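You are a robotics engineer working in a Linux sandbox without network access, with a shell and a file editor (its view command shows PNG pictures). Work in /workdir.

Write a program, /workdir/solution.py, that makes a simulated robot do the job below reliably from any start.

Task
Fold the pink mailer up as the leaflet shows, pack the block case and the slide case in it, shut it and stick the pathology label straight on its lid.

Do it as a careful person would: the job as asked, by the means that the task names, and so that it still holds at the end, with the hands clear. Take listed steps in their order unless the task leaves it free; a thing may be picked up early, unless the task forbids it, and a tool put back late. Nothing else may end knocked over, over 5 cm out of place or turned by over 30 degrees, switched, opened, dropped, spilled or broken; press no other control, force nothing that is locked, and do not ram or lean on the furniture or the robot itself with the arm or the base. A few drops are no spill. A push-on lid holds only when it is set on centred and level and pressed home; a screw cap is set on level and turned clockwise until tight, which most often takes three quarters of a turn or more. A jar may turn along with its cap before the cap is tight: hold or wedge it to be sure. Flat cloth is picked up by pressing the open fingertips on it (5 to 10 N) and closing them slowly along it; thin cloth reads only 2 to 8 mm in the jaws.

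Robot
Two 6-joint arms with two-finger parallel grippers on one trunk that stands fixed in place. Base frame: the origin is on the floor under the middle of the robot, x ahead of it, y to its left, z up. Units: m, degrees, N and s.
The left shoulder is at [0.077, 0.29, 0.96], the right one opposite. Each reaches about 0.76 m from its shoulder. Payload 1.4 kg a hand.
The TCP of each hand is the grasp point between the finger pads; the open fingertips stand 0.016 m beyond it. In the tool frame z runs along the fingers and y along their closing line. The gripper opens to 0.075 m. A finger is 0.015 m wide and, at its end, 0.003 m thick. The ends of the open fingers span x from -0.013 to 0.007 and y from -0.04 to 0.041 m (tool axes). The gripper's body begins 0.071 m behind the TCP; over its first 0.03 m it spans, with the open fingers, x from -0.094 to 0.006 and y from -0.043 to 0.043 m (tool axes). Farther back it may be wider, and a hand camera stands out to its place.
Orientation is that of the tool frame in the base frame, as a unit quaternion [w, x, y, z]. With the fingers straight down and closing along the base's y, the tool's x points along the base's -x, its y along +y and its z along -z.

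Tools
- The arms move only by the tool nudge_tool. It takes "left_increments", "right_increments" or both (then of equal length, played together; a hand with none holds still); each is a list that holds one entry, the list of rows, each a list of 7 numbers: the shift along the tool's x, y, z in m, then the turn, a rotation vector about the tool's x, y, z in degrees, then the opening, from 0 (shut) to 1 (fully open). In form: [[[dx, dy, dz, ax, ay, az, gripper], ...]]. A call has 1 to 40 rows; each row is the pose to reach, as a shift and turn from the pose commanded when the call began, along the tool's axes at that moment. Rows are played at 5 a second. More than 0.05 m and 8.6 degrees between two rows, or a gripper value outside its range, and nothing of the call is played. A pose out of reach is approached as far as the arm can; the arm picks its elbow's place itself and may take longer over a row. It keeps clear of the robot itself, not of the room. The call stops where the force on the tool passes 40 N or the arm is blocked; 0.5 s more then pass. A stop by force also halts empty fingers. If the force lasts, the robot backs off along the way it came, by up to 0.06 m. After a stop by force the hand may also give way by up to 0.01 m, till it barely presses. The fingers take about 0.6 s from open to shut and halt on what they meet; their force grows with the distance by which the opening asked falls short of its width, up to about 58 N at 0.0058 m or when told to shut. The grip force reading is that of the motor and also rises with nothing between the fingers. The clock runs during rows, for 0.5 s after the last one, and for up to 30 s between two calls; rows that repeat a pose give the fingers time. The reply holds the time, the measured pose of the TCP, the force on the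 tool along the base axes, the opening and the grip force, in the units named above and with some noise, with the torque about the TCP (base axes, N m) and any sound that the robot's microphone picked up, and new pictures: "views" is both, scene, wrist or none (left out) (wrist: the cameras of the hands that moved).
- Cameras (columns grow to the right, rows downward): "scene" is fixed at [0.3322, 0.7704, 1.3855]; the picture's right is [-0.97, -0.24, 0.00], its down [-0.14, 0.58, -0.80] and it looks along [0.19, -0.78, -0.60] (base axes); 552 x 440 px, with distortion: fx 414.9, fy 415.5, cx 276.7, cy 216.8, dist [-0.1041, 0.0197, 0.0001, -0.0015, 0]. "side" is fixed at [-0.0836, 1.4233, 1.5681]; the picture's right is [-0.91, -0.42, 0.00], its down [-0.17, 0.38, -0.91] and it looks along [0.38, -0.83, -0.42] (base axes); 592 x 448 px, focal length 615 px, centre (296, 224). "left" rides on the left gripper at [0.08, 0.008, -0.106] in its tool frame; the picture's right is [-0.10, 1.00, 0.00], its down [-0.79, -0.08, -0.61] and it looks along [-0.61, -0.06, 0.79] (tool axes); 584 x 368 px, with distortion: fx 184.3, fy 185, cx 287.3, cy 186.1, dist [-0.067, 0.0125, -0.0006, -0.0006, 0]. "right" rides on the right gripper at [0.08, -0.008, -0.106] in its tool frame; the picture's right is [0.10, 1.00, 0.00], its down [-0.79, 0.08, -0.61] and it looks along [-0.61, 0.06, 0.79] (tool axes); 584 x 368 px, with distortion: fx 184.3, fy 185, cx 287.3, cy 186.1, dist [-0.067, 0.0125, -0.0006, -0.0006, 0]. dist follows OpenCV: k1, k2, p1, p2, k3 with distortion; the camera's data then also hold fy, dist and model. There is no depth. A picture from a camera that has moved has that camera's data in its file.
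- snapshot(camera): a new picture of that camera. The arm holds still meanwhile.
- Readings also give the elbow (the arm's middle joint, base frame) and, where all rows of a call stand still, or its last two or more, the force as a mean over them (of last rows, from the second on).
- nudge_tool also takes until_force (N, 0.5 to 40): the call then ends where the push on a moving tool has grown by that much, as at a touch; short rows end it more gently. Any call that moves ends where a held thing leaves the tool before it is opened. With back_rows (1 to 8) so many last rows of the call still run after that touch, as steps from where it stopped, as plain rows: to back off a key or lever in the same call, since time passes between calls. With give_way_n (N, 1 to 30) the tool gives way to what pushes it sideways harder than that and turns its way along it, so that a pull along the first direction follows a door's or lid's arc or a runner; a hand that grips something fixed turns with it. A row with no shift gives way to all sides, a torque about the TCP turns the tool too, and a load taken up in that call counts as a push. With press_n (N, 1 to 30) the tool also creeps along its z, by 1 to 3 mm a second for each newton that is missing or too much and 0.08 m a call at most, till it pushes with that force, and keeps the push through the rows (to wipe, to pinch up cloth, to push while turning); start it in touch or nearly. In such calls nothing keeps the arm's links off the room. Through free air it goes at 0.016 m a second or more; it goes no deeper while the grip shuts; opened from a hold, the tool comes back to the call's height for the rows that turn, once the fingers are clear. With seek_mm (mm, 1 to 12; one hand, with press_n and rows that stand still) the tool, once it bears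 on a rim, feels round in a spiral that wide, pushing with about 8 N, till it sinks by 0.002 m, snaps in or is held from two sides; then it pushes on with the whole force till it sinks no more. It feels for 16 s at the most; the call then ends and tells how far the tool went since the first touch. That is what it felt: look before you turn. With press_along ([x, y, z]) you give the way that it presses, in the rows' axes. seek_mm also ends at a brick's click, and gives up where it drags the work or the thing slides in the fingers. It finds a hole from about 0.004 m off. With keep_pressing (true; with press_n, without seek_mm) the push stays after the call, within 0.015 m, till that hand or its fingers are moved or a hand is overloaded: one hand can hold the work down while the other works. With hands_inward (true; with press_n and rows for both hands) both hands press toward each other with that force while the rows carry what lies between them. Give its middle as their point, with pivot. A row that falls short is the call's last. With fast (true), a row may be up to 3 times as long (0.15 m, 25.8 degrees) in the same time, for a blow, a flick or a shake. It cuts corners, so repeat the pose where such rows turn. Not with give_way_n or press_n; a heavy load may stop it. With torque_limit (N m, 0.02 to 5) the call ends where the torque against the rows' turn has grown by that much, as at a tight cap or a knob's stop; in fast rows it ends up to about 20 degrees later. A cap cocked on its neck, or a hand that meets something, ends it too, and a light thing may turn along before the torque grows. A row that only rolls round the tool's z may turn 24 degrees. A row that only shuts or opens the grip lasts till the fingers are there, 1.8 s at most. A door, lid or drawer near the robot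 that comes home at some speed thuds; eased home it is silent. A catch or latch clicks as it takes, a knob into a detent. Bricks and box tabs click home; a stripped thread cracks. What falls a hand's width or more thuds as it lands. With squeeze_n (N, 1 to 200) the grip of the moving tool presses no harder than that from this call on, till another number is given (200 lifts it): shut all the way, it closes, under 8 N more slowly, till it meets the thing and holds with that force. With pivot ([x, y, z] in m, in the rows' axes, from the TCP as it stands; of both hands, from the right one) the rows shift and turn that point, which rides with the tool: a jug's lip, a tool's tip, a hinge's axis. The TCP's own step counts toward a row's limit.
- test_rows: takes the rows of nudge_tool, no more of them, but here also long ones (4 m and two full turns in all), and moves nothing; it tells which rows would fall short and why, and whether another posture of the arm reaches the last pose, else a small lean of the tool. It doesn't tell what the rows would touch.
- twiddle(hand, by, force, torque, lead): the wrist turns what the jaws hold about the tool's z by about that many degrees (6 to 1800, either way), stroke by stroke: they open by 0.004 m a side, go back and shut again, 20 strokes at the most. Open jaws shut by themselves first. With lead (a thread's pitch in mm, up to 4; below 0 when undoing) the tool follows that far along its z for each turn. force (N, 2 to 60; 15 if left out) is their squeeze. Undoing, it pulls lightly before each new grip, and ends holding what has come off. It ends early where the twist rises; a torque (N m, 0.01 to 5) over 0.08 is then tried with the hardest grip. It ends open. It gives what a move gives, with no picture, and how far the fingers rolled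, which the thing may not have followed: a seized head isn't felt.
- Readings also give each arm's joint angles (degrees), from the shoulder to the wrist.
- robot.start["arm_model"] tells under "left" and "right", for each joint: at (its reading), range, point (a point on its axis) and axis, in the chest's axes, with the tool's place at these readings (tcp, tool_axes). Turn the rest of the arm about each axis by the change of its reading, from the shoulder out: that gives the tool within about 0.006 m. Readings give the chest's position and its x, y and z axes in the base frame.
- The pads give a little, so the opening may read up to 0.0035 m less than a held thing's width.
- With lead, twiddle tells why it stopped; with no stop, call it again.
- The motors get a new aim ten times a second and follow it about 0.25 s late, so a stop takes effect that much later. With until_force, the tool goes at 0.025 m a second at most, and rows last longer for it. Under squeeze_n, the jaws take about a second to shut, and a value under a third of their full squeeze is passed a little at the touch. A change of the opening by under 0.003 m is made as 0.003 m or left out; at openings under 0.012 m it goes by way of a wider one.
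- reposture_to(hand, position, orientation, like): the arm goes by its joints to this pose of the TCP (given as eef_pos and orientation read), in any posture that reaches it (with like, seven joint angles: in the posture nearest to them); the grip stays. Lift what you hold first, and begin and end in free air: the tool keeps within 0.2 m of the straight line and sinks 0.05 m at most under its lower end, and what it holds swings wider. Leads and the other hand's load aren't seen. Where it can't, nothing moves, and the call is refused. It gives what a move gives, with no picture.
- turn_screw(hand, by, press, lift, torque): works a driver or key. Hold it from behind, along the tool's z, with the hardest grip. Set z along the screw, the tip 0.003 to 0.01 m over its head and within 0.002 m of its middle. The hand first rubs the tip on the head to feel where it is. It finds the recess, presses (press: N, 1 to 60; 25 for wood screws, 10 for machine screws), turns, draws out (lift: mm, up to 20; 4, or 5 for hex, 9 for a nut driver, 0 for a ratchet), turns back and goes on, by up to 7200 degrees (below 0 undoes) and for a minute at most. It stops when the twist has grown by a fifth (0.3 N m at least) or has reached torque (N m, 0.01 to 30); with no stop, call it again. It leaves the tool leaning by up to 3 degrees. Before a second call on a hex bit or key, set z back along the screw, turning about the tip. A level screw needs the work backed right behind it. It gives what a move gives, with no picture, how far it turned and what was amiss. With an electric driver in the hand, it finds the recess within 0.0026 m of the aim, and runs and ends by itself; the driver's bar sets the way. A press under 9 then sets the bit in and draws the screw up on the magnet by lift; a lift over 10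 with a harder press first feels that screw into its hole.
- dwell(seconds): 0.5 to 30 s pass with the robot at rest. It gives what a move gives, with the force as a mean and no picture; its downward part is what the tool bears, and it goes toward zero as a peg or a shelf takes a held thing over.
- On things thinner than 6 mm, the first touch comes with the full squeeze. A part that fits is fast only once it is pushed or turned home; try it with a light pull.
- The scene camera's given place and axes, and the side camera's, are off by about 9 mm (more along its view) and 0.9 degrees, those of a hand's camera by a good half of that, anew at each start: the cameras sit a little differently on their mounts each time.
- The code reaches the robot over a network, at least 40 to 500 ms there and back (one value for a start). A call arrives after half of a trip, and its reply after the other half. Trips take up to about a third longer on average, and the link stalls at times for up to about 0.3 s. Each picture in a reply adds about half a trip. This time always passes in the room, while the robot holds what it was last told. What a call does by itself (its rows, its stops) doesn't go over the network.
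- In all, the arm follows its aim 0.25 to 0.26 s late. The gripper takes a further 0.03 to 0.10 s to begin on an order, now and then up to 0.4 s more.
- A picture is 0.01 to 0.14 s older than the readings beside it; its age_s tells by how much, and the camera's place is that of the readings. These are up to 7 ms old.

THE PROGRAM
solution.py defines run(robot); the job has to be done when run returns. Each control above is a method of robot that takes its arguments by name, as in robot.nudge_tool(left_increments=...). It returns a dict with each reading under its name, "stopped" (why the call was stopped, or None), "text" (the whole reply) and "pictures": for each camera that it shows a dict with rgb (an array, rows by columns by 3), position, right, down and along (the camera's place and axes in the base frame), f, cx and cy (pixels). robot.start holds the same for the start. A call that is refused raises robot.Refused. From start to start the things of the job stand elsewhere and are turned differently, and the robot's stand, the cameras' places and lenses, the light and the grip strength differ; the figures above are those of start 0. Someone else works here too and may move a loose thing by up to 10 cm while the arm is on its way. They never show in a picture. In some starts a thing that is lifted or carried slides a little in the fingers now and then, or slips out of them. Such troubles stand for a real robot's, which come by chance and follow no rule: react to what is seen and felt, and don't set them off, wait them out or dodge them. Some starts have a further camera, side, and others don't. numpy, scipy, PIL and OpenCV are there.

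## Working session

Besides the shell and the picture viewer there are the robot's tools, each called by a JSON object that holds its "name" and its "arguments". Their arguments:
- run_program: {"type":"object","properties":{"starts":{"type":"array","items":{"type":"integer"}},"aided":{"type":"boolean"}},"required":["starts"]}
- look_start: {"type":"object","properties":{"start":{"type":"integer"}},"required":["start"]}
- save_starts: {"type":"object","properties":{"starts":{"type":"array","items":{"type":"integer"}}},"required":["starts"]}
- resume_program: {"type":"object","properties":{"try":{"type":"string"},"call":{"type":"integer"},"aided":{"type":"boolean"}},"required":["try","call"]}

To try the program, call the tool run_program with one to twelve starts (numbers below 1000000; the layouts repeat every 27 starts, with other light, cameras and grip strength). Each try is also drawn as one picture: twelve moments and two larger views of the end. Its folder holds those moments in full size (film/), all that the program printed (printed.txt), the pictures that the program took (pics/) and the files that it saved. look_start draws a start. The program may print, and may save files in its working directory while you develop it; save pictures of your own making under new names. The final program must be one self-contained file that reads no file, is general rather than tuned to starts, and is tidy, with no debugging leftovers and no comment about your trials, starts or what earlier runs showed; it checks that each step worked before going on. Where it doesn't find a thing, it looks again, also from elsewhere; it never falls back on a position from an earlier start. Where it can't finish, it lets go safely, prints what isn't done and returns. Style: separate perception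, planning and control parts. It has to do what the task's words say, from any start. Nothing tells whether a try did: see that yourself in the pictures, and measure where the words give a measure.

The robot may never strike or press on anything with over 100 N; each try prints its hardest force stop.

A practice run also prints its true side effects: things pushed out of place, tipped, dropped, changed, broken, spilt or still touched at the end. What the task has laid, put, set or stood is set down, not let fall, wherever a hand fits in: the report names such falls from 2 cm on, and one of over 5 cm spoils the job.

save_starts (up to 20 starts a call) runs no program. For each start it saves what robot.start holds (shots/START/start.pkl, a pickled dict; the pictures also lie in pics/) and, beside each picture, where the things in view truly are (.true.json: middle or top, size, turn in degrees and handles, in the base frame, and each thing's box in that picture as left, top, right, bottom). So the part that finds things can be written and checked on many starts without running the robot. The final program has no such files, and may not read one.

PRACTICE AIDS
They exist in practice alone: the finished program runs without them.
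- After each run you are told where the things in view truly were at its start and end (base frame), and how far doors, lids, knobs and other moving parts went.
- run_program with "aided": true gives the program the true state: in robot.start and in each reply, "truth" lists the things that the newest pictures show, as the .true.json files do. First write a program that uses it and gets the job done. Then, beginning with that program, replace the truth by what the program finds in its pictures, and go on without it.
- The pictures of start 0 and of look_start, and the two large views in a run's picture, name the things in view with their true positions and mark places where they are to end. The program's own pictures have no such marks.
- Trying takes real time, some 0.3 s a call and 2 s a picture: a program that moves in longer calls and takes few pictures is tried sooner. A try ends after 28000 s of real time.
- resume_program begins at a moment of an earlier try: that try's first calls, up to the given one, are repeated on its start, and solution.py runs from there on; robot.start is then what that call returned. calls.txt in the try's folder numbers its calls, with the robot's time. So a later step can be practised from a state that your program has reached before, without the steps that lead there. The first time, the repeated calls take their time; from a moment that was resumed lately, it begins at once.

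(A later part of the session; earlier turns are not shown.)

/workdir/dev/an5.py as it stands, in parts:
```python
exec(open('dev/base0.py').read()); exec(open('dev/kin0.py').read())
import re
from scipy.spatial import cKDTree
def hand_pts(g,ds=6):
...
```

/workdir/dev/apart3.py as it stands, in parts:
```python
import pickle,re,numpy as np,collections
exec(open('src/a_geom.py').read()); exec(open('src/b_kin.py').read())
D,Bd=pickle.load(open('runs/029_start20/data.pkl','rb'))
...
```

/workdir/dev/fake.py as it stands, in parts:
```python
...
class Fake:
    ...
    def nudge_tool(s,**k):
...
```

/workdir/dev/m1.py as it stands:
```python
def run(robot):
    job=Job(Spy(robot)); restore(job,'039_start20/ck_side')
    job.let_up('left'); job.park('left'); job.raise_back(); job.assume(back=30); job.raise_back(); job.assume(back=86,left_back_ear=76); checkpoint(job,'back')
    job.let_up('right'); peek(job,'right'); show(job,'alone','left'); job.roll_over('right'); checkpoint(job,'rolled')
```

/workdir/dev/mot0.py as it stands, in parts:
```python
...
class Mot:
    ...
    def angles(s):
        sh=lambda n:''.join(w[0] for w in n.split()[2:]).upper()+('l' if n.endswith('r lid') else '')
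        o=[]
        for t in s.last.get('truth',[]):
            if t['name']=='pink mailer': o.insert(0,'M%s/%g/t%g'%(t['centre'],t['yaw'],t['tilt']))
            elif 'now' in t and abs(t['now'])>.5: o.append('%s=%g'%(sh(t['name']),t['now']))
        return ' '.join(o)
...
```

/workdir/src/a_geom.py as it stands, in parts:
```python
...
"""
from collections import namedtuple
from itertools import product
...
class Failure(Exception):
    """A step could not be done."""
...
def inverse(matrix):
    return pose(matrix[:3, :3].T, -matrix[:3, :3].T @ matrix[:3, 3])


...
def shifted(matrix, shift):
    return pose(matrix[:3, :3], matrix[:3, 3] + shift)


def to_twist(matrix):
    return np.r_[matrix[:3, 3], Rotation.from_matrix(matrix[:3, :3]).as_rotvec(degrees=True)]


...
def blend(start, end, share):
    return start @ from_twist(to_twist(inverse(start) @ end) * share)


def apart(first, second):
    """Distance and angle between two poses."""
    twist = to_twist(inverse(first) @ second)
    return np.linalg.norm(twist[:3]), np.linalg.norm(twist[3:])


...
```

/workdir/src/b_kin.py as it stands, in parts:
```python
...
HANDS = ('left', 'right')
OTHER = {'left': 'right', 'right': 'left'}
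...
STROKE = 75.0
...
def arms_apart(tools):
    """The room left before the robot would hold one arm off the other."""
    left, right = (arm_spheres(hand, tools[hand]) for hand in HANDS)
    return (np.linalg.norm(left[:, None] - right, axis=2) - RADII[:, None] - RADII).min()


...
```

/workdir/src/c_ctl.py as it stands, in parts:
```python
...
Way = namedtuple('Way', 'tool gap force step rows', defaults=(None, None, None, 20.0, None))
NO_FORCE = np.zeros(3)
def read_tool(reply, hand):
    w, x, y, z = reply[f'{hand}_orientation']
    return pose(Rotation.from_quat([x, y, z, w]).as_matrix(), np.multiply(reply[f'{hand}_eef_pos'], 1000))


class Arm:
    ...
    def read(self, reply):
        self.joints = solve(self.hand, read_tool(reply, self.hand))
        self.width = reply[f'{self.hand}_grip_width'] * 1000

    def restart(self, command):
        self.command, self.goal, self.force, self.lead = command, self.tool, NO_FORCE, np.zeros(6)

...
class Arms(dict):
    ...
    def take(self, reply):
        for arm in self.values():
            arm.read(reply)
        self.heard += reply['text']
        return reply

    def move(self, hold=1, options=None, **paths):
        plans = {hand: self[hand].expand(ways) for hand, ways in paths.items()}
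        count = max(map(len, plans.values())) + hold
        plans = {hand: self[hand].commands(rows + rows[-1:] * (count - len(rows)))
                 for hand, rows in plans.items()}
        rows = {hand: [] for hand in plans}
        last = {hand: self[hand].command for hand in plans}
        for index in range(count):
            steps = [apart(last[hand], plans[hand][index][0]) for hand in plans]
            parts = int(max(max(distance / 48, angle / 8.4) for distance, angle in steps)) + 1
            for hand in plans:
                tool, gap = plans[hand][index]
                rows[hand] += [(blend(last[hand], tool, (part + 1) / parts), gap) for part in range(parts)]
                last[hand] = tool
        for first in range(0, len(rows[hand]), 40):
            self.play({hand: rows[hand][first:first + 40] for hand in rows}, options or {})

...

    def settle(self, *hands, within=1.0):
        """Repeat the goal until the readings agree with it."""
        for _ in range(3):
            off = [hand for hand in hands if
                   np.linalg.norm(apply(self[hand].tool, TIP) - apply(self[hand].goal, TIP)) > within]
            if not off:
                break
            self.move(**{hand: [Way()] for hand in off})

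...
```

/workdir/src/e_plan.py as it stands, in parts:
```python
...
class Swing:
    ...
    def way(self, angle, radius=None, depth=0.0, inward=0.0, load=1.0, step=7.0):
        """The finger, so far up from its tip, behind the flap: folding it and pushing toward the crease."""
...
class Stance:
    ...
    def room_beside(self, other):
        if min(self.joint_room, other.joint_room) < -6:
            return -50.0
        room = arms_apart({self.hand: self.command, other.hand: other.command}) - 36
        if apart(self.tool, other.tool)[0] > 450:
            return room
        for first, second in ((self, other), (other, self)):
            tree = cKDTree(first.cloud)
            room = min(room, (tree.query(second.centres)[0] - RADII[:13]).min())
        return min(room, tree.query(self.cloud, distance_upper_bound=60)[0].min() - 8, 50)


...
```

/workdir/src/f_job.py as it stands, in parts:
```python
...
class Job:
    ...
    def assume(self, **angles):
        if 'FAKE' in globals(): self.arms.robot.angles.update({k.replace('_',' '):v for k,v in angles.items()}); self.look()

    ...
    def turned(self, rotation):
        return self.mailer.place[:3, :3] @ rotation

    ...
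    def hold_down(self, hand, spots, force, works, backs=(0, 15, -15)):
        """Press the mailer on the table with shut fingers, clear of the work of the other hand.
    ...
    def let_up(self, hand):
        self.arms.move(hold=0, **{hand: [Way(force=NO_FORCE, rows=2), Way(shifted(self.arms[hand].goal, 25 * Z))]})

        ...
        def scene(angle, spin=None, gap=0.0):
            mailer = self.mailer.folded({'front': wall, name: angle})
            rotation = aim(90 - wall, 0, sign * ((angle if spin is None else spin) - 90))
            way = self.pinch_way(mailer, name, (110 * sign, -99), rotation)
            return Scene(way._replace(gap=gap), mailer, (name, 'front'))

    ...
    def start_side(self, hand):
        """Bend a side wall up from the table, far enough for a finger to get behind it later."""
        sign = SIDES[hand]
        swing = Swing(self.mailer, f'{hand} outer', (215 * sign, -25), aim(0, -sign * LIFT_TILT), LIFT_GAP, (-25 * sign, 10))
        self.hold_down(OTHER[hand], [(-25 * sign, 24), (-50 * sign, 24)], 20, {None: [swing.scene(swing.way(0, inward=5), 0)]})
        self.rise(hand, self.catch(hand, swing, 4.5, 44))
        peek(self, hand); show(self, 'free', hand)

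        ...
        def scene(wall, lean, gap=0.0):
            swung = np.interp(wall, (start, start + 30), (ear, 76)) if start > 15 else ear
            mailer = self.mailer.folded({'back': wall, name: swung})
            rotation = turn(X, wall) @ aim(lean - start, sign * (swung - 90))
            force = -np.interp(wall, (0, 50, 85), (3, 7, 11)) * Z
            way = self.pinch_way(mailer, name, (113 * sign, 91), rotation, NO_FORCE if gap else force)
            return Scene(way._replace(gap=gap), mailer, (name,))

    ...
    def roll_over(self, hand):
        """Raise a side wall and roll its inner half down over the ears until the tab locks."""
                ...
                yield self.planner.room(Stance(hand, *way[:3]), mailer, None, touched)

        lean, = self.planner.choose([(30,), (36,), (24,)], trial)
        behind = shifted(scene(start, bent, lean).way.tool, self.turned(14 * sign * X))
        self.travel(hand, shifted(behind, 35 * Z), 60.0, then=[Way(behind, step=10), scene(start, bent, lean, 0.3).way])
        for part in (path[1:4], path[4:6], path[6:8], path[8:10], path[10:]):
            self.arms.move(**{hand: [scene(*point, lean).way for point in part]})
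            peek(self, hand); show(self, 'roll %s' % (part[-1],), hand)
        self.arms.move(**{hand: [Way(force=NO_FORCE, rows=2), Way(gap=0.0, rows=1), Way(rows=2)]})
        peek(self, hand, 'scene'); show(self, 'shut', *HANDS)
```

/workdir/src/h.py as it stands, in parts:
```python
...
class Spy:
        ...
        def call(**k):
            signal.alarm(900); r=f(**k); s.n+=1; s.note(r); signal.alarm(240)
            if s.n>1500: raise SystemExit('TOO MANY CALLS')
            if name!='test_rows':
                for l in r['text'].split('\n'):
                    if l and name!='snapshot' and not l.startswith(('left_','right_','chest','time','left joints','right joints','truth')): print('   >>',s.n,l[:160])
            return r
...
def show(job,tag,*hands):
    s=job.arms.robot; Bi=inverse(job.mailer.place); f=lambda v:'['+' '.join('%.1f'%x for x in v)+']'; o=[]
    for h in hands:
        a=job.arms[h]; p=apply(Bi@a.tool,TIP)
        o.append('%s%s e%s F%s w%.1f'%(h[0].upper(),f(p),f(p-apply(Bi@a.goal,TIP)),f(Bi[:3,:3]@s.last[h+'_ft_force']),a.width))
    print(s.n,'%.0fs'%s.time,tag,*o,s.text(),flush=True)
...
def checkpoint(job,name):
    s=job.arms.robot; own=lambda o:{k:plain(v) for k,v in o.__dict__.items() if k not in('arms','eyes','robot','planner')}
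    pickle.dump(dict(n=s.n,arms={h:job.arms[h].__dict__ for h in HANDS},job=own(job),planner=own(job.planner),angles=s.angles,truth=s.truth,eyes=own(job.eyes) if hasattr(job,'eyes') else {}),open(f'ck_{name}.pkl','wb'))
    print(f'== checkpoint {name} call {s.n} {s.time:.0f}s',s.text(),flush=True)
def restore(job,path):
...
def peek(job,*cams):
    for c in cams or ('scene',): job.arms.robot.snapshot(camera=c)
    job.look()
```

View /workdir/runs/041_start20/film.png

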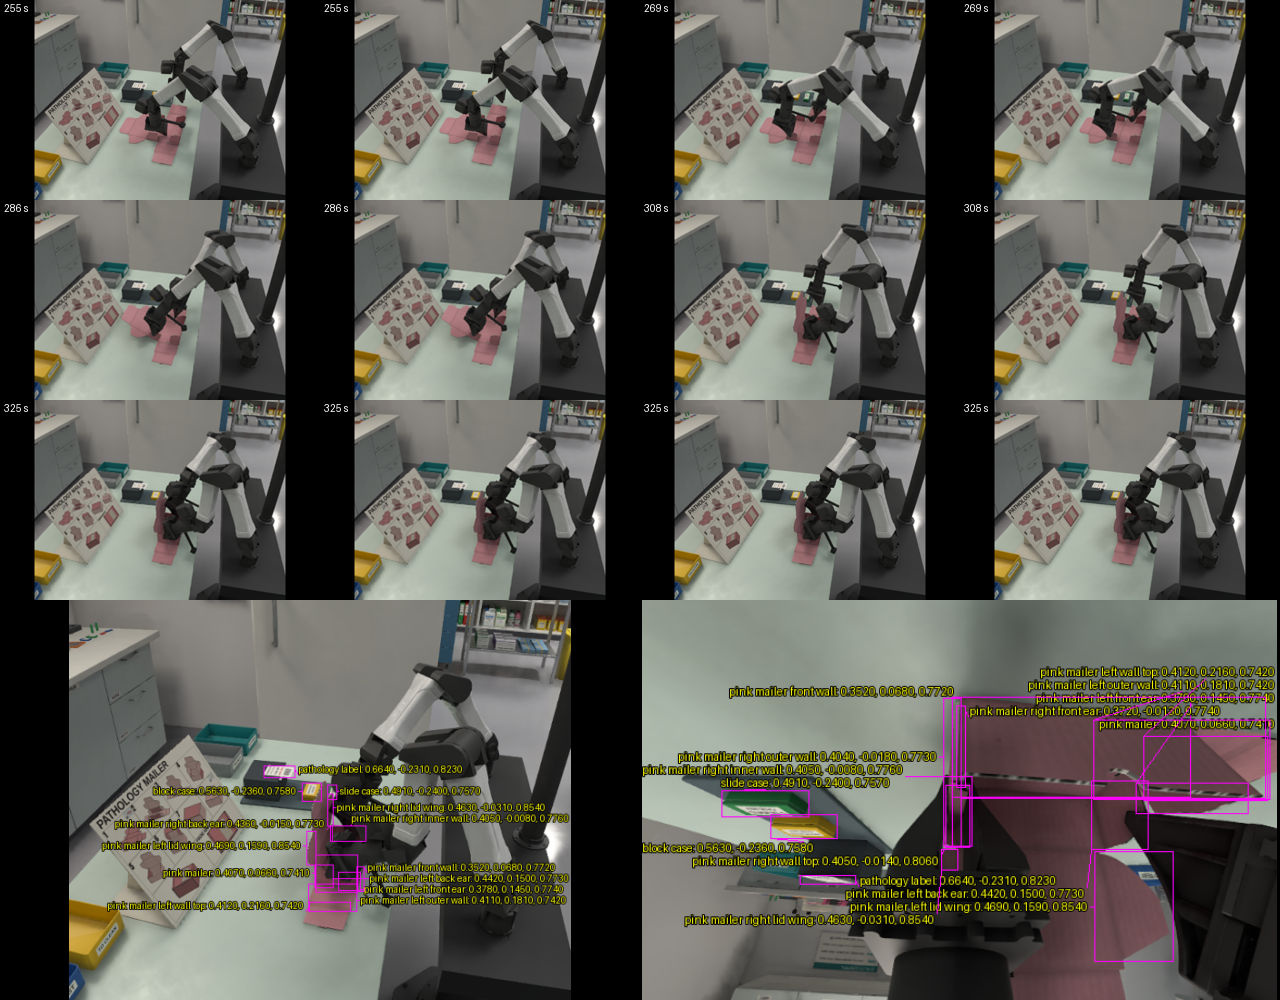

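```bash
cd /workdir && python3 - <<'EOF'
s=open('src/c_ctl.py').read()
a=s.index("        rows = {hand: [] for hand in plans}"); b=s.index("    def settle")
s=s[:a]+'''        rows = self.shortened(plans)
        for _ in range(len(rows) // 40 + 6):
            if not rows:
                return
            played = self.play(rows[:40], options or {})
            rows = rows[played:]
            rows = rows and self.shortened({hand: [row[hand] for row in rows] for hand in plans})
        raise Failure('a move was stopped again and again')

    def shortened(self, plans):
        """Rows for all hands that move, split where a step would be too long."""
        rows, last = [], {hand: self[hand].command for hand in plans}
        for steps in zip(*plans.values()):
            row = dict(zip(plans, steps))
            lengths = [apart(last[hand], row[hand][0]) for hand in row]
            parts = int(max(max(distance / 48, angle / 8.4) for distance, angle in lengths)) + 1
            rows += [{hand: (blend(last[hand], tool, (part + 1) / parts), gap) for hand, (tool, gap) in row.items()}
                     for part in range(parts)]
            last = {hand: row[hand][0] for hand in row}
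        return rows

    def play(self, rows, options):
        """Make one call. Returns how many rows are done with; card that slips off a finger stops it early."""
        increments = {}
        for hand in rows[0]:
            start = inverse(self[hand].command)
            increments[f'{hand}_increments'] = [[
                [*map(float, to_twist(start @ tool) / (1000, 1000, 1000, 1, 1, 1)),
                 float(np.clip(gap / STROKE, 0, 1))] for tool, gap in (row[hand] for row in rows)]]
            self[hand].command = rows[-1][hand][0]
        reply = self.take(self.robot.nudge_tool(**increments, **options))
        slipped = re.search(r'row (\\d+).*held thing left', reply['stopped'] or '')
        if slipped:
            for hand in rows[0]:
                self[hand].command = read_tool(reply, hand)
            return int(slipped[1]) - 1
        if reply['stopped'] or 'out of reach' in reply['text']:
            for hand in rows[0]:
                self[hand].restart(read_tool(reply, hand))
            raise Failure(f'a move was cut short: {reply["stopped"] or "out of reach"}')
        return len(rows)

'''+s[b:]
open('src/c_ctl.py','w').write(s)
s=open('src/a_geom.py').read()
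s=s.replace("from collections import namedtuple","import re\nfrom collections import namedtuple")
open('src/a_geom.py','w').write(s)
s=open('src/f_job.py').read()
s=s.replace('''        self.arms.move(**{hand: [Way(force=NO_FORCE, rows=2), Way(gap=0.0, rows=1), Way(rows=2)]})
        peek(self, hand, 'scene'); show(self, 'shut', *HANDS)
''','''        self.arms.move(**{hand: [Way(gap=0.0, rows=1), Way(rows=2)]})
        peek(self, hand); show(self, 'shut', hand)
        self.arms.move(**{hand: [Way(self.arms[hand].tool, force=-14 * Z, rows=3)]})
        peek(self, hand); show(self, 'pressed', *HANDS)
''')
s=s.replace('''        self.hold_down(OTHER[hand], [(-25 * sign, 24), (-50 * sign, 24)], 20, {None: [swing.scene(swing.way(0, inward=5), 0)]})
''','''        if hand == 'right':
            self.hold_down(OTHER[hand], [(-25 * sign, 24), (-50 * sign, 24)], 20, {None: [swing.scene(swing.way(0, inward=5), 0)]})
''')
s+='''
    def let_go(self, hand, gap, away):
        """Ease off, open the jaws and leave."""
        self.arms.move(hold=0, **{hand: [Way(force=NO_FORCE, rows=2), Way(gap=gap, rows=1), Way(rows=1),
                                         Way(shifted(self.arms[hand].goal, away), step=14)]})
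'''
open('src/f_job.py','w').write(s)
open('dev/m1.py','w').write('''def run(robot):
    job=Job(Spy(robot)); restore(job,'041_start20/ck_back')
    job.let_up('right'); peek(job,'right'); job.roll_over('right'); job.assume(right_outer=90,right_top=90,right_inner=90); checkpoint(job,'rolled')
    job.let_go('left',18,job.turned((-10,-25,50))); peek(job,'left'); show(job,'let go','left'); job.assume(left_back_ear=85)
    job.start_side('left'); job.assume(left_outer=10,left_top=6); checkpoint(job,'side')
    job.roll_over('left'); checkpoint(job,'box')
    for hand in HANDS: job.let_go(hand,24,-65*job.arms[hand].goal[:3,2]); peek(job,hand); show(job,'free',hand)
    checkpoint(job,'free')
''')
EOF
./mk dev/m1.py && timeout 200 python3 dev/fake.py 20 2>&1 | cut -c1-200 | tail -32
```

```text
   choose 5 [24] (0, array([182.,  64.,  20.,  83.,   5.,   5.,  50.]))
122 16s roll (62, 28) R[147.9 -2.8 102.2] e[-0.0 0.0 -0.0] F[0.4 0.4 0.0] w60.0 M(407 65 1|-92 t0) F=82 B=86 RFE=95 RBE=94? RT=6 LFE=93 LBE=76
124 19s roll (90, 45) R[82.2 -3.0 103.1] e[0.0 -0.0 -0.0] F[0.4 0.4 0.0] w60.0 M(407 65 1|-92 t0) F=82 B=86 RFE=95 RBE=94? RT=6 LFE=93 LBE=76
126 20s roll (90, 85) R[66.7 -3.0 78.4] e[-0.0 -0.0 0.0] F[0.4 0.4 0.0] w62.5 M(407 65 1|-92 t0) F=82 B=86 RFE=95 RBE=94? RT=6 LFE=93 LBE=76
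128 22s roll (90, 125) R[63.1 -3.0 46.4] e[0.0 -0.0 0.0] F[0.4 0.4 0.0] w45.8 M(407 65 1|-92 t0) F=82 B=86 RFE=95 RBE=94? RT=6 LFE=93 LBE=76
130 24s roll (90, 178) R[79.7 -3.0 22.1] e[-0.0 -0.0 -0.0] F[0.4 0.4 0.0] w12.6 M(407 65 1|-92 t0) F=82 B=86 RFE=95 RBE=94? RT=6 LFE=93 LBE=76
132 26s shut R[79.7 -3.0 22.1] e[-0.0 -0.0 -0.0] F[0.4 0.4 0.0] w2.0 M(407 65 1|-92 t0) F=82 B=86 RFE=95 RBE=94? RT=6 LFE=93 LBE=76
134 27s pressed L[-86.7 27.3 38.1] e[-0.0 -0.0 0.0] F[-1.1 -0.3 0.4] w2.0 R[79.7 -3.0 22.1] e[0.0 -0.0 0.0] F[0.4 0.4 0.0] w2.0 M(407 65 1|-92 t0) F=82 B=86 RFE=95 RBE=94? RT=6 LFE=93 LBE=76
== checkpoint rolled call 134 27s M(407 65 1|-92 t0) F=82 B=86 RFE=95 RBE=94? RO=90 RT=90 RI=90 LFE=93 LBE=76
136 30s let go L[-96.7 2.3 88.1] e[-0.0 -0.0 -0.0] F[-1.1 -0.3 0.4] w18.0 M(407 65 1|-92 t0) F=82 B=86 RFE=95 RBE=94? RO=90 RT=90 RI=90 LFE=93 LBE=76
   catch left outer table 0.0 edge 0.0 r 1.0 a 43.8
141 47s free L[-200.5 -25.0 77.4] e[0.0 0.0 0.0] F[-1.1 -0.3 0.4] w42.0 M(407 65 1|-92 t0) F=82 B=86 RFE=95 RBE=94? RO=90 RT=90 RI=90 LFE=93 LBE=85
== checkpoint side call 141 47s M(407 65 1|-92 t0) F=82 B=86 RFE=95 RBE=94? RO=90 RT=90 RI=90 LFE=93 LBE=85 LO=10 LT=6
   choose -1 [24] (1, array([167.,  67.,  20.,  95.,   6.,  10.,  -1.]))
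Traceback (most recent call last):
  File "/workdir/dev/fake.py", line 36, in <module>
    G['FAKE']=f; G['run'](f)
                 ~~~~~~~~^^^
  File "solution.py", line 1063, in run
    job.roll_over('left'); checkpoint(job,'box')
    ~~~~~~~~~~~~~^^^^^^^^
  File "solution.py", line 981, in roll_over
    lean, = self.planner.choose([(30,), (36,), (24,)], trial)
            ~~~~~~~~~~~~~~~~~~~^^^^^^^^^^^^^^^^^^^^^^^^^^^^^^
  File "solution.py", line 647, in choose
    raise Failure('there is no room for the hands')
sol.Failure: there is no room for the hands
```

```bash
cd /workdir && python3 - <<'EOF'
s=open('src/e_plan.py').read()
s=s.replace("""        room = arms_apart({self.hand: self.command, other.hand: other.command}) - 36
""","""        room = arms_apart({self.hand: self.command, other.hand: other.command})
        room = max(room - 36, (room - 5) / 5)
""")
open('src/e_plan.py','w').write(s)
EOF
./mk dev/m1.py && timeout 200 python3 dev/fake.py 20 2>&1 | cut -c1-160 | tail -12
```

```text
   choose 6 [36] (1, array([128.,  47.,  20.,  68.,  25.,  16.,   6.]))
144 54s roll (62, 28) L[-148.1 -3.1 102.9] e[-0.0 -0.0 -0.0] F[-1.1 -0.3 0.4] w60.0 M(407 65 1|-92 t0) F=82 B=86 RFE=95 RBE=94? RO=90 RT=90 RI=90 LFE=93 LBE=85 
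146 57s roll (90, 45) L[-82.3 -3.6 104.1] e[0.0 0.0 0.0] F[-1.1 -0.3 0.4] w60.0 M(407 65 1|-92 t0) F=82 B=86 RFE=95 RBE=94? RO=90 RT=90 RI=90 LFE=93 LBE=85 LO=1
148 59s roll (90, 85) L[-66.7 -3.6 79.4] e[0.0 0.0 0.0] F[-1.1 -0.3 0.4] w62.5 M(407 65 1|-92 t0) F=82 B=86 RFE=95 RBE=94? RO=90 RT=90 RI=90 LFE=93 LBE=85 LO=10
150 61s roll (90, 125) L[-63.1 -3.6 47.4] e[-0.0 -0.0 -0.0] F[-1.1 -0.3 0.4] w45.8 M(407 65 1|-92 t0) F=82 B=86 RFE=95 RBE=94? RO=90 RT=90 RI=90 LFE=93 LBE=85 L
152 63s roll (90, 178) L[-79.7 -3.6 23.1] e[-0.0 -0.0 -0.0] F[-1.1 -0.3 0.4] w12.6 M(407 65 1|-92 t0) F=82 B=86 RFE=95 RBE=94? RO=90 RT=90 RI=90 LFE=93 LBE=85 L
154 64s shut L[-79.7 -3.6 23.1] e[-0.0 -0.0 -0.0] F[-1.1 -0.3 0.4] w2.0 M(407 65 1|-92 t0) F=82 B=86 RFE=95 RBE=94? RO=90 RT=90 RI=90 LFE=93 LBE=85 LO=10 LT=6
156 66s pressed L[-79.7 -3.6 23.1] e[0.0 0.0 0.0] F[-1.1 -0.3 0.4] w2.0 R[79.7 -3.0 22.1] e[0.0 -0.0 0.0] F[0.4 0.4 0.0] w2.0 M(407 65 1|-92 t0) F=82 B=86 RFE=9
== checkpoint box call 156 66s M(407 65 1|-92 t0) F=82 B=86 RFE=95 RBE=94? RO=90 RT=90 RI=90 LFE=93 LBE=85 LO=10 LT=6
158 68s free L[-79.7 -41.8 75.7] e[-0.0 0.0 -0.0] F[-1.1 -0.3 0.4] w24.0 M(407 65 1|-92 t0) F=82 B=86 RFE=95 RBE=94? RO=90 RT=90 RI=90 LFE=93 LBE=85 LO=10 LT=6
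160 71s free R[79.7 -29.4 81.5] e[-0.0 0.0 0.0] F[0.4 0.4 0.0] w24.0 M(407 65 1|-92 t0) F=82 B=86 RFE=95 RBE=94? RO=90 RT=90 RI=90 LFE=93 LBE=85 LO=10 LT=6
== checkpoint free call 160 71s M(407 65 1|-92 t0) F=82 B=86 RFE=95 RBE=94? RO=90 RT=90 RI=90 LFE=93 LBE=85 LO=10 LT=6
```

{"name": "resume_program", "arguments": {"try": "041_start20", "call": 117, "aided": true}}

```text
start 20: the program ran to its end; ended at 380 s after 43 calls; force stops 0; side effects: post box right side is still touched; post box right inner is still touched; post box left inner is still touched; picture: runs/042_start20/film.png
truly, at the start (base frame, m): pink mailer middle [0.389, 0.033, 0.741], turned -87.0 degrees; block case middle [0.563, -0.236, 0.758], turned -87.0 degrees; pink mailer inside top [0.393, 0.034, 0.743], turned -87.0 degrees; slide case middle [0.491, -0.24, 0.757], turned -87.0 degrees; pathology label middle [0.664, -0.231, 0.823], turned -87.0 degrees; pink mailer front wall middle [0.306, 0.029, 0.741], turned to 0.0 degrees (shut 90.0, open 0.0); pink mailer left front ear middle [0.303, 0.132, 0.741], turned to -0.0 degrees (shut 90.0, open 0.0); pink mailer right front ear middle [0.312, -0.073, 0.741], turned to -0.0 degrees (shut 90.0, open 0.0); pink mailer left outer wall middle [0.384, 0.148, 0.741], turned to -0.0 degrees (shut 90.0, open 0.0); pink mailer right outer wall middle [0.395, -0.081, 0.741], turned to -0.0 degrees (shut 90.0, open 0.0); pink mailer right inner wall middle [0.398, -0.15, 0.741], turned to -0.0 degrees (shut 90.0, open 0.0); pink mailer left wall top middle [0.382, 0.183, 0.741], turned to -0.0 degrees (shut 90.0, open 0.0); pink mailer right wall top middle [0.396, -0.116, 0.741], turned to -0.0 degrees (shut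 90.0, open 0.0); pink mailer back wall middle [0.472, 0.037, 0.741], turned to -0.0 degrees (shut 90.0, open 0.0); pink mailer left inner wall middle [0.38, 0.217, 0.741], turned to -0.0 degrees (shut 90.0, open 0.0); pink mailer left back ear middle [0.466, 0.14, 0.741], turned to 0.0 degrees (shut 90.0, open 0.0)
truly, at the end (base frame, m): pink mailer middle [0.377, 0.05, 0.776], turned -94.0 degrees; block case middle [0.563, -0.236, 0.758], turned -87.0 degrees; pink mailer inside top [0.381, 0.05, 0.776], turned -94.0 degrees; slide case middle [0.491, -0.24, 0.757], turned -87.0 degrees; pathology label middle [0.664, -0.231, 0.823], turned -87.0 degrees; pink mailer right front ear middle [0.35, -0.016, 0.834], turned to 89.4 degrees (shut 90.0, open 0.0); pink mailer right inner wall middle [0.384, -0.005, 0.828], turned to 93.7 degrees (shut 90.0, open 0.0); pink mailer right outer wall middle [0.381, -0.024, 0.826], turned to 88.8 degrees (shut 90.0, open 0.0); pink mailer right wall top middle [0.39, -0.014, 0.856], turned to 63.2 degrees (shut 90.0, open 0.0); pink mailer left inner wall middle [0.402, 0.157, 0.814], turned to 64.3 degrees (shut 90.0, open 0.0); pink mailer left front ear middle [0.36, 0.139, 0.794], turned to 89.4 degrees (shut 90.0, open 0.0); pink mailer right back ear middle [0.416, -0.024, 0.818], turned to 89.1 degrees (shut 90.0, open 0.0); pink mailer left wall top middle [0.399, 0.181, 0.793], turned to 43.9 degrees (shut 90.0, open 0.0); pink mailer left outer wall middle [0.39, 0.156, 0.772], turned to 50.0 degrees (shut 90.0, open 0.0); pink mailer left back ear middle [0.426, 0.131, 0.778], turned to 88.2 degrees (shut 90.0, open 0.0); pink mailer front wall middle [0.333, 0.064, 0.819], turned to 83.3 degrees (shut 90.0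, open 0.0)
truly, parts that move: pink mailer front wall turns from 90 (shut) to 0 (open) degrees: 0 at the start, 0 to 83.4 on the way, 83.3 at the end; pink mailer left front ear turns from 90 (shut) to 0 (open) degrees: -0 at the start, -0 to 99.5 on the way, 89.4 at the end; pink mailer right front ear turns from 90 (shut) to 0 (open) degrees: -0 at the start, -0 to 94.7 on the way, 89.4 at the end; pink mailer left outer wall turns from 90 (shut) to 0 (open) degrees: -0 at the start, -0 to 91.3 on the way, 50 at the end; pink mailer right outer wall turns from 90 (shut) to 0 (open) degrees: -0 at the start, -0 to 90.3 on the way, 88.8 at the end; pink mailer right inner wall turns from 90 (shut) to 0 (open) degrees: -0 at the start, -0 to 111.2 on the way, 93.7 at the end; pink mailer left wall top turns from 90 (shut) to 0 (open) degrees: -0 at the start, -0 to 82.7 on the way, 43.9 at the end; pink mailer right wall top turns from 90 (shut) to 0 (open) degrees: -0 at the start, -0 to 83.4 on the way, 63.2 at the end
28s M(407 66 1|-92 t0) F=83 B=86? RFE=90 RBE=90 RO=90 RT=69 RI=111 LFE=93 LBE=77
136 332s let go L[-96.1 6.2 92.7] e[-0.5 3.9 4.5] F[1.2 1.4 -1.3] w18.0 M(407 66 2|-92 t0) F=83 B=81 RFE=90 RBE=90 RO=90 RT=69 RI=111 LFE=94 LBE=77
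   catch left outer table -2.8 edge 3.4 r -8.4 a 45.7
141 349s free L[-200.4 -20.5 74.3] e[3.1 4.6 -0.3] F[0.2 0.1 -0.2] w42.0 M(407 63 1|-92 t0) F=83 B=81 RFE=90 RBE=90 RO=90 RT=69 RI=111 LFE=94? LBE=77? LO=12
== checkpoint side call 141 349s M(407 63 1|-92 t0) F=83 B=81 RFE=90 RBE=90 RO=90 RT=69 RI=111 LFE=94? LBE=77? LO=12
   choose 5 [24] (1, array([168.,  67.,  20.,  95.,  18.,  13.,   5.]))
144 357s roll (62, 28) L[-145.9 -0.9 103.0] e[2.0 1.8 0.9] F[-1.7 1.7 0.1] w60.0 M(407 63 1|-92 t0) F=83 B=81 RFE=90 RBE=90 RO=90 RT=69 RI=111 LFE=94? LBE=77? LO=67 LT=10 LI=8
146 361s roll (90, 45) L[-81.1 -5.3 97.5] e[1.1 -2.3 -5.6] F[-2.1 -1.5 0.5] w60.0 M(407 63 1|-92 t0) F=83 B=81? RFE=90 RBE=90 RO=90 RT=69 RI=111 LFE=99 LBE=77? LO=91 LT=30 LI=13
148 363s roll (90, 85) L[-66.1 -5.1 74.0] e[0.7 -2.2 -4.4] F[-1.2 -1.7 1.3] w62.8 M(407 63 1|-92 t0) F=83? B=81? RFE=90 RBE=90 RO=90 RT=69 RI=111 LFE=100 LBE=96 LO=91 LT=68 LI=13
150 366s roll (90, 125) L[-70.7 -6.2 43.2] e[-7.6 -3.2 -3.2] F[0.9 0.3 4.3] w46.0 M(407 63 1|-92 t0) F=83 B=81? RFE=90 RBE=90 RO=90 RT=69 RI=111 LFE=92 LBE=91 LO=89 LT=83 LI=47
152 369s roll (90, 178) L[-81.2 -2.7 26.0] e[-1.5 0.3 4.0] F[2.6 -0.4 4.3] w13.0 M(407 63 1|-92 t0) F=83 B=81? RFE=90 RBE=90 RO=90 RT=69 RI=111 LFE=89 LBE=89 LO=90 LT=71 LI=104
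154 371s shut L[-82.8 -2.4 25.1] e[-2.1 0.6 3.1] F[2.6 -2.1 8.0] w8.5 M(407 62 1|-92 t0) F=83 B=81? RFE=90 RBE=90 RO=90 RT=69 RI=111 LFE=90 LBE=90 LO=90 LT=68 LI=112
156 373s pressed L[-82.5 -4.5 24.2] e[0.3 -2.1 -0.9] F[-0.1 -1.6 8.1] w8.5 R[82.5 -7.1 25.9] e[3.6 -2.9 -1.7] F[-0.9 0.3 10.4] w8.8 M(407 62 1|-92 t0) F=83 B=81? RFE=90 RBE=90 RO=90 RT=69 RI=111 LFE=90 LBE=90 LO=90 LT=68 LI=112
== checkpoint box call 156 373s M(407 62 1|-92 t0) F=83 B=81? RFE=90 RBE=90 RO=90 RT=69 RI=111 LFE=90 LBE=90 LO=90 LT=68 LI=112
158 376s free L[-81.9 -25.5 83.8] e[0.7 3.2 -0.8] F[0.8 0.5 -0.2] w24.5 M(407 62 1|-92 t0) F=83 B=81? RFE=90 RBE=90 RO=90 RT=69 RI=111 LFE=89 LBE=88 LO=51 LT=44 LI=64
160 380s free R[61.8 3.4 85.9] e[-3.5 2.0 -1.2] F[0.2 1.1 -1.1] w24.0 M(377 50 36|-94 t21) F=83 B=81? RFE=89 RBE=89 RO=89 RT=63 RI=94 LFE=89 LBE=88 LO=50 LT=44 LI=64
== checkpoint free call 160 380s M(377 50 36|-94 t21) F=83 B=81? RFE=89 RBE=89 RO=89 RT=63 RI=94 LFE=89 LBE=88 LO=50 LT=44 LI=64
```

```bash
cd /workdir && python3 -c "
import cv2
im=cv2.imread('v/blank.png'); print(im.shape)
im=cv2.imread('v/leaflet.png'); print(im.shape)"; cut -c1-170 runs/042_start20/printed.txt | head -12; ls runs/042_start20/pics | grep png; ls runs | head -50 | tr '\n' ' '
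```

```text
(1410, 1440, 3)
(1150, 1500, 3)
   choose 5 [24] (0, array([182.,  64.,  20.,  83.,   5.,   5.,  50.]))
122 313s roll (62, 28) R[146.4 -1.7 103.4] e[-2.5 1.0 1.2] F[0.3 1.8 1.1] w60.2 M(407 66 1|-92 t0) F=82? B=86 RFE=95? RBE=94? RO=48 RT=42 RI=12 LFE=93 LBE=77
124 316s roll (90, 45) R[71.6 -2.2 102.8] e[-10.6 0.8 -0.3] F[1.8 -0.9 1.0] w60.2 M(407 66 1|-92 t0) F=82? B=86? RFE=95 RBE=94 RO=88 RT=40 RI=10 LFE=93 LBE=77
126 318s roll (90, 85) R[61.9 -3.3 74.3] e[-4.9 -0.3 -4.1] F[2.4 -0.6 1.2] w62.2 M(407 66 1|-92 t0) F=82? B=86? RFE=95 RBE=94 RO=85 RT=75 RI=12 LFE=93 LBE=77
128 321s roll (90, 125) R[71.3 -5.7 39.6] e[8.3 -2.8 -6.8] F[-0.4 0.7 2.2] w45.5 M(407 66 1|-92 t0) F=83 B=86? RFE=89 RBE=91 RO=88 RT=83 RI=51 LFE=93 LBE=77
130 323s roll (90, 178) R[81.9 -4.1 27.5] e[2.2 -1.1 5.5] F[-3.5 -0.6 1.6] w12.5 M(407 66 1|-92 t0) F=83 B=86? RFE=89 RBE=89 RO=90 RT=72 RI=103 LFE=93 LBE=77
132 326s shut R[82.9 -4.0 27.6] e[3.2 -1.0 5.6] F[-3.1 -0.8 3.1] w8.8 M(407 66 1|-92 t0) F=83 B=86? RFE=90 RBE=90 RO=90 RT=69 RI=111 LFE=93 LBE=77
134 328s pressed L[-87.5 21.2 32.7] e[-1.9 -6.1 -5.5] F[-0.9 0.6 9.4] w2.0 R[83.1 -6.2 26.0] e[0.2 -2.2 -1.6] F[-2.4 1.1 13.0] w8.8 M(407 66 1|-92 t0) F=83 B=86? RFE=90 R
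== checkpoint rolled call 134 328s M(407 66 1|-92 t0) F=83 B=86? RFE=90 RBE=90 RO=90 RT=69 RI=111 LFE=93 LBE=77
136 332s let go L[-96.1 6.2 92.7] e[-0.5 3.9 4.5] F[1.2 1.4 -1.3] w18.0 M(407 66 2|-92 t0) F=83 B=81 RFE=90 RBE=90 RO=90 RT=69 RI=111 LFE=94 LBE=77
   catch left outer table -2.8 edge 3.4 r -8.4 a 45.7
141 349s free L[-200.4 -20.5 74.3] e[3.1 4.6 -0.3] F[0.2 0.1 -0.2] w42.0 M(407 63 1|-92 t0) F=83 B=81 RFE=90 RBE=90 RO=90 RT=69 RI=111 LFE=94? LBE=77? LO=12
153_left.png
155_right.png
159_right.png
161_right.png
163_right.png
165_right.png
167_right.png
170_right.png
172_right.png
174_left.png
180_left.png
183_left.png
185_left.png
187_left.png
190_left.png
192_left.png
194_left.png
196_left.png
198_left.png
200_right.png
003_start0 004_start12 004_start20 004_start47 005_start20 006_start20 007_start20 008_start20 009_start20 010_start20 011_start20 012_start20 013_start20 014_start20 015_start20 016_start20 017_start20 018_start20 019_start20 020_start20 021_start20 022_start20 023_start20 024_start20 025_start20 026_start20 027_start20 028_start20 029_start20 030_start20 031_start20 032_start20 033_start20 034_start20 035_start20 036_start20 037_start20 038_start20 039_start20 040_start20 041_start20 042_start20 
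```

View /workdir/v/blank.png

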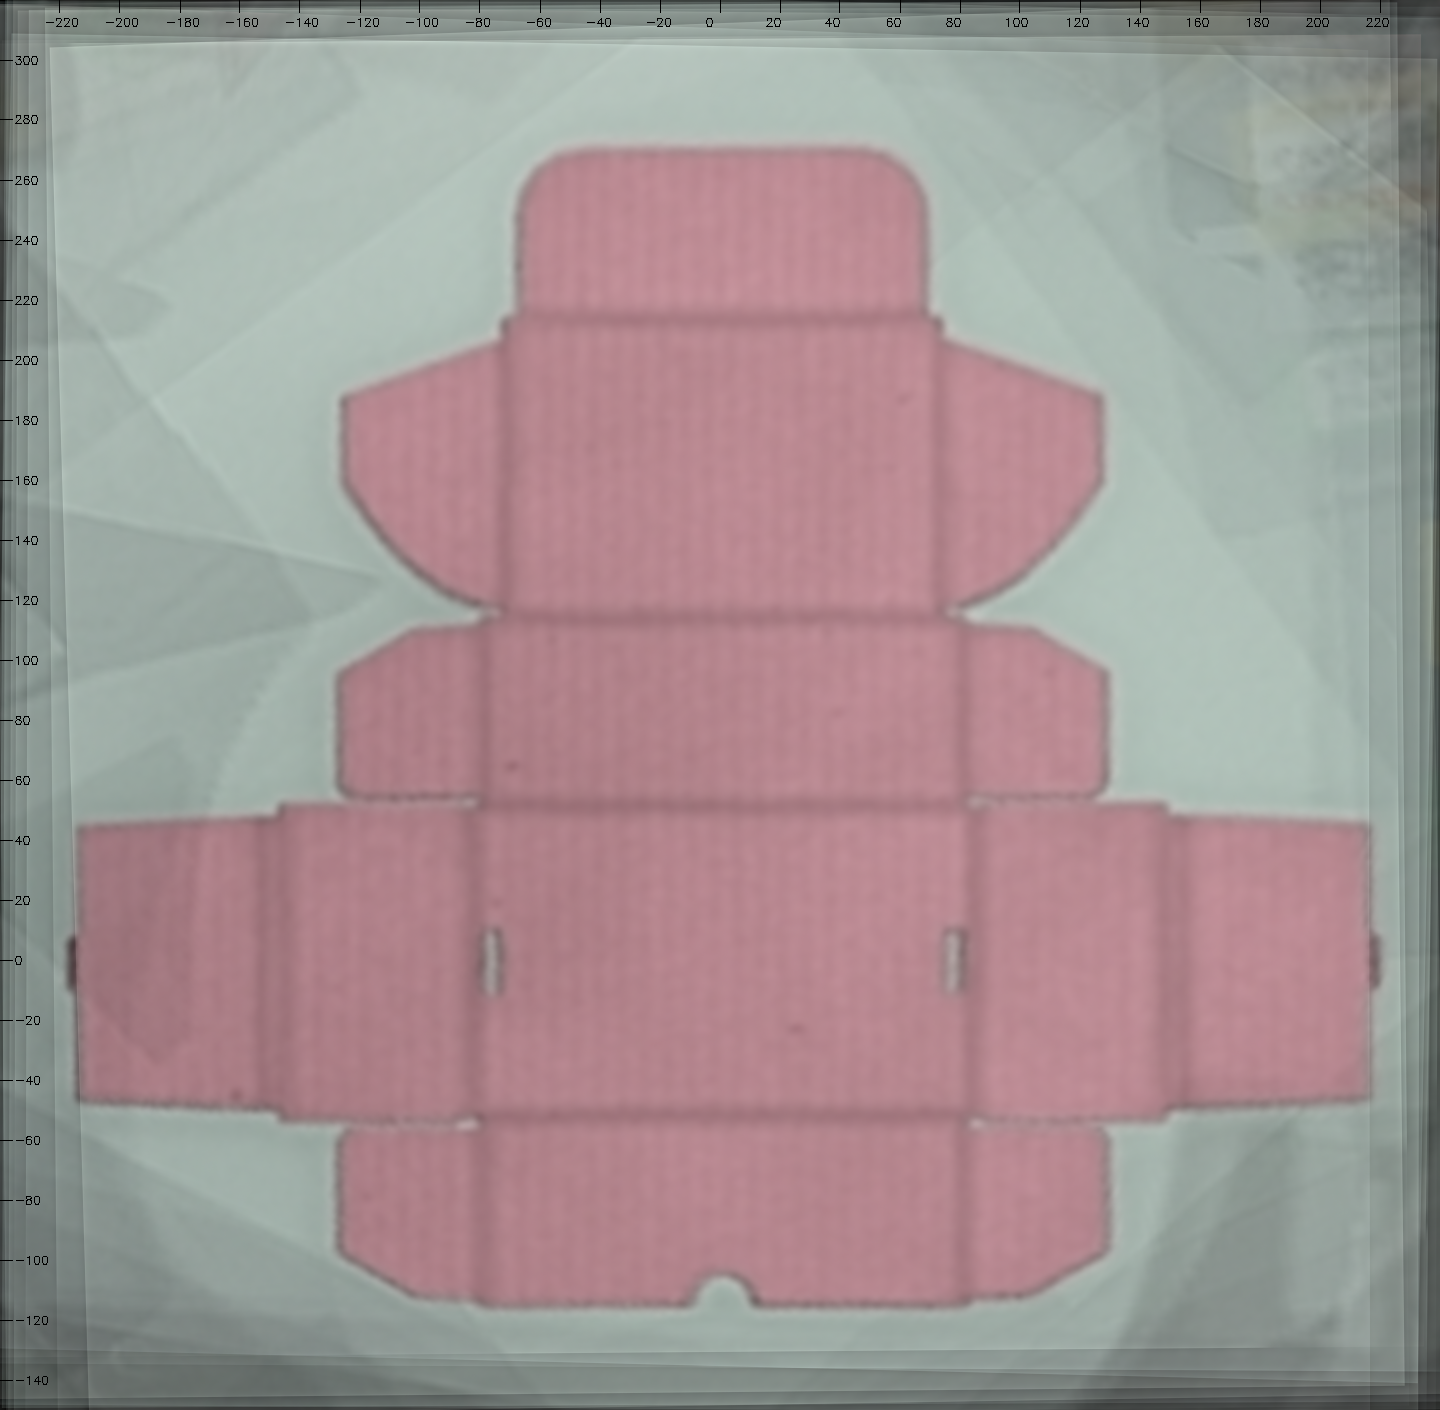

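```bash
cd /workdir && cat > dev/m2.py <<'EOF'
def run(robot):
    job=Job(Spy(robot)); restore(job,'042_start20/ck_rolled'); A=job.arms; h='right'; arm=A[h]
    def st(tag):
        a=job.arms.robot.angles; print(tag,'top %.1f inner %.1f outer %.1f F %.1f B %.1f grip %.1f'%(a['right top'],a['right inner'],a['right outer'],a['front'],a['back'],job.arms.robot.last['right_grip_force']),end=' | '); show(job,'',h)
    T=arm.goal
    A.move(right=[Way(force=NO_FORCE,rows=2)]); st('unloaded')
    for sq in (4,8,16):
        A.move(options={'squeeze_n':sq},right=[Way(T,gap=14.0,force=NO_FORCE,rows=3),Way(rows=2)]); st('open')
        A.move(right=[Way(gap=0.0,rows=1),Way(rows=6)]); st('squeeze %d'%sq)
        A.move(right=[Way(force=-1.4*sq*Z,rows=3),Way(shifted(T,-8*Z),rows=3)]); st('drag')
        A.move(right=[Way(shifted(T,-16*Z),rows=3)]); st('drag more')
        if job.arms.robot.angles['right top']>84: break
        A.move(right=[Way(arm.tool,force=NO_FORCE,rows=3),Way(gap=14.0,rows=2)])
    checkpoint(job,'tried')
EOF
./mk dev/m2.py && timeout 200 python3 dev/fake.py 20 2>&1 | cut -c1-100 | tail -2
```

```text
drag more top 68.8 inner 111.2 outer 90.0 F 83.3 B 85.9 grip 0.0 | 149 30s  R[82.9 -4.0 11.6] e[-0.0
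== checkpoint tried call 150 32s M(407 66 1|-92 t0) F=83 B=86 RFE=90 RBE=90? RO=90 RT=69 RI=111 LFE=
```

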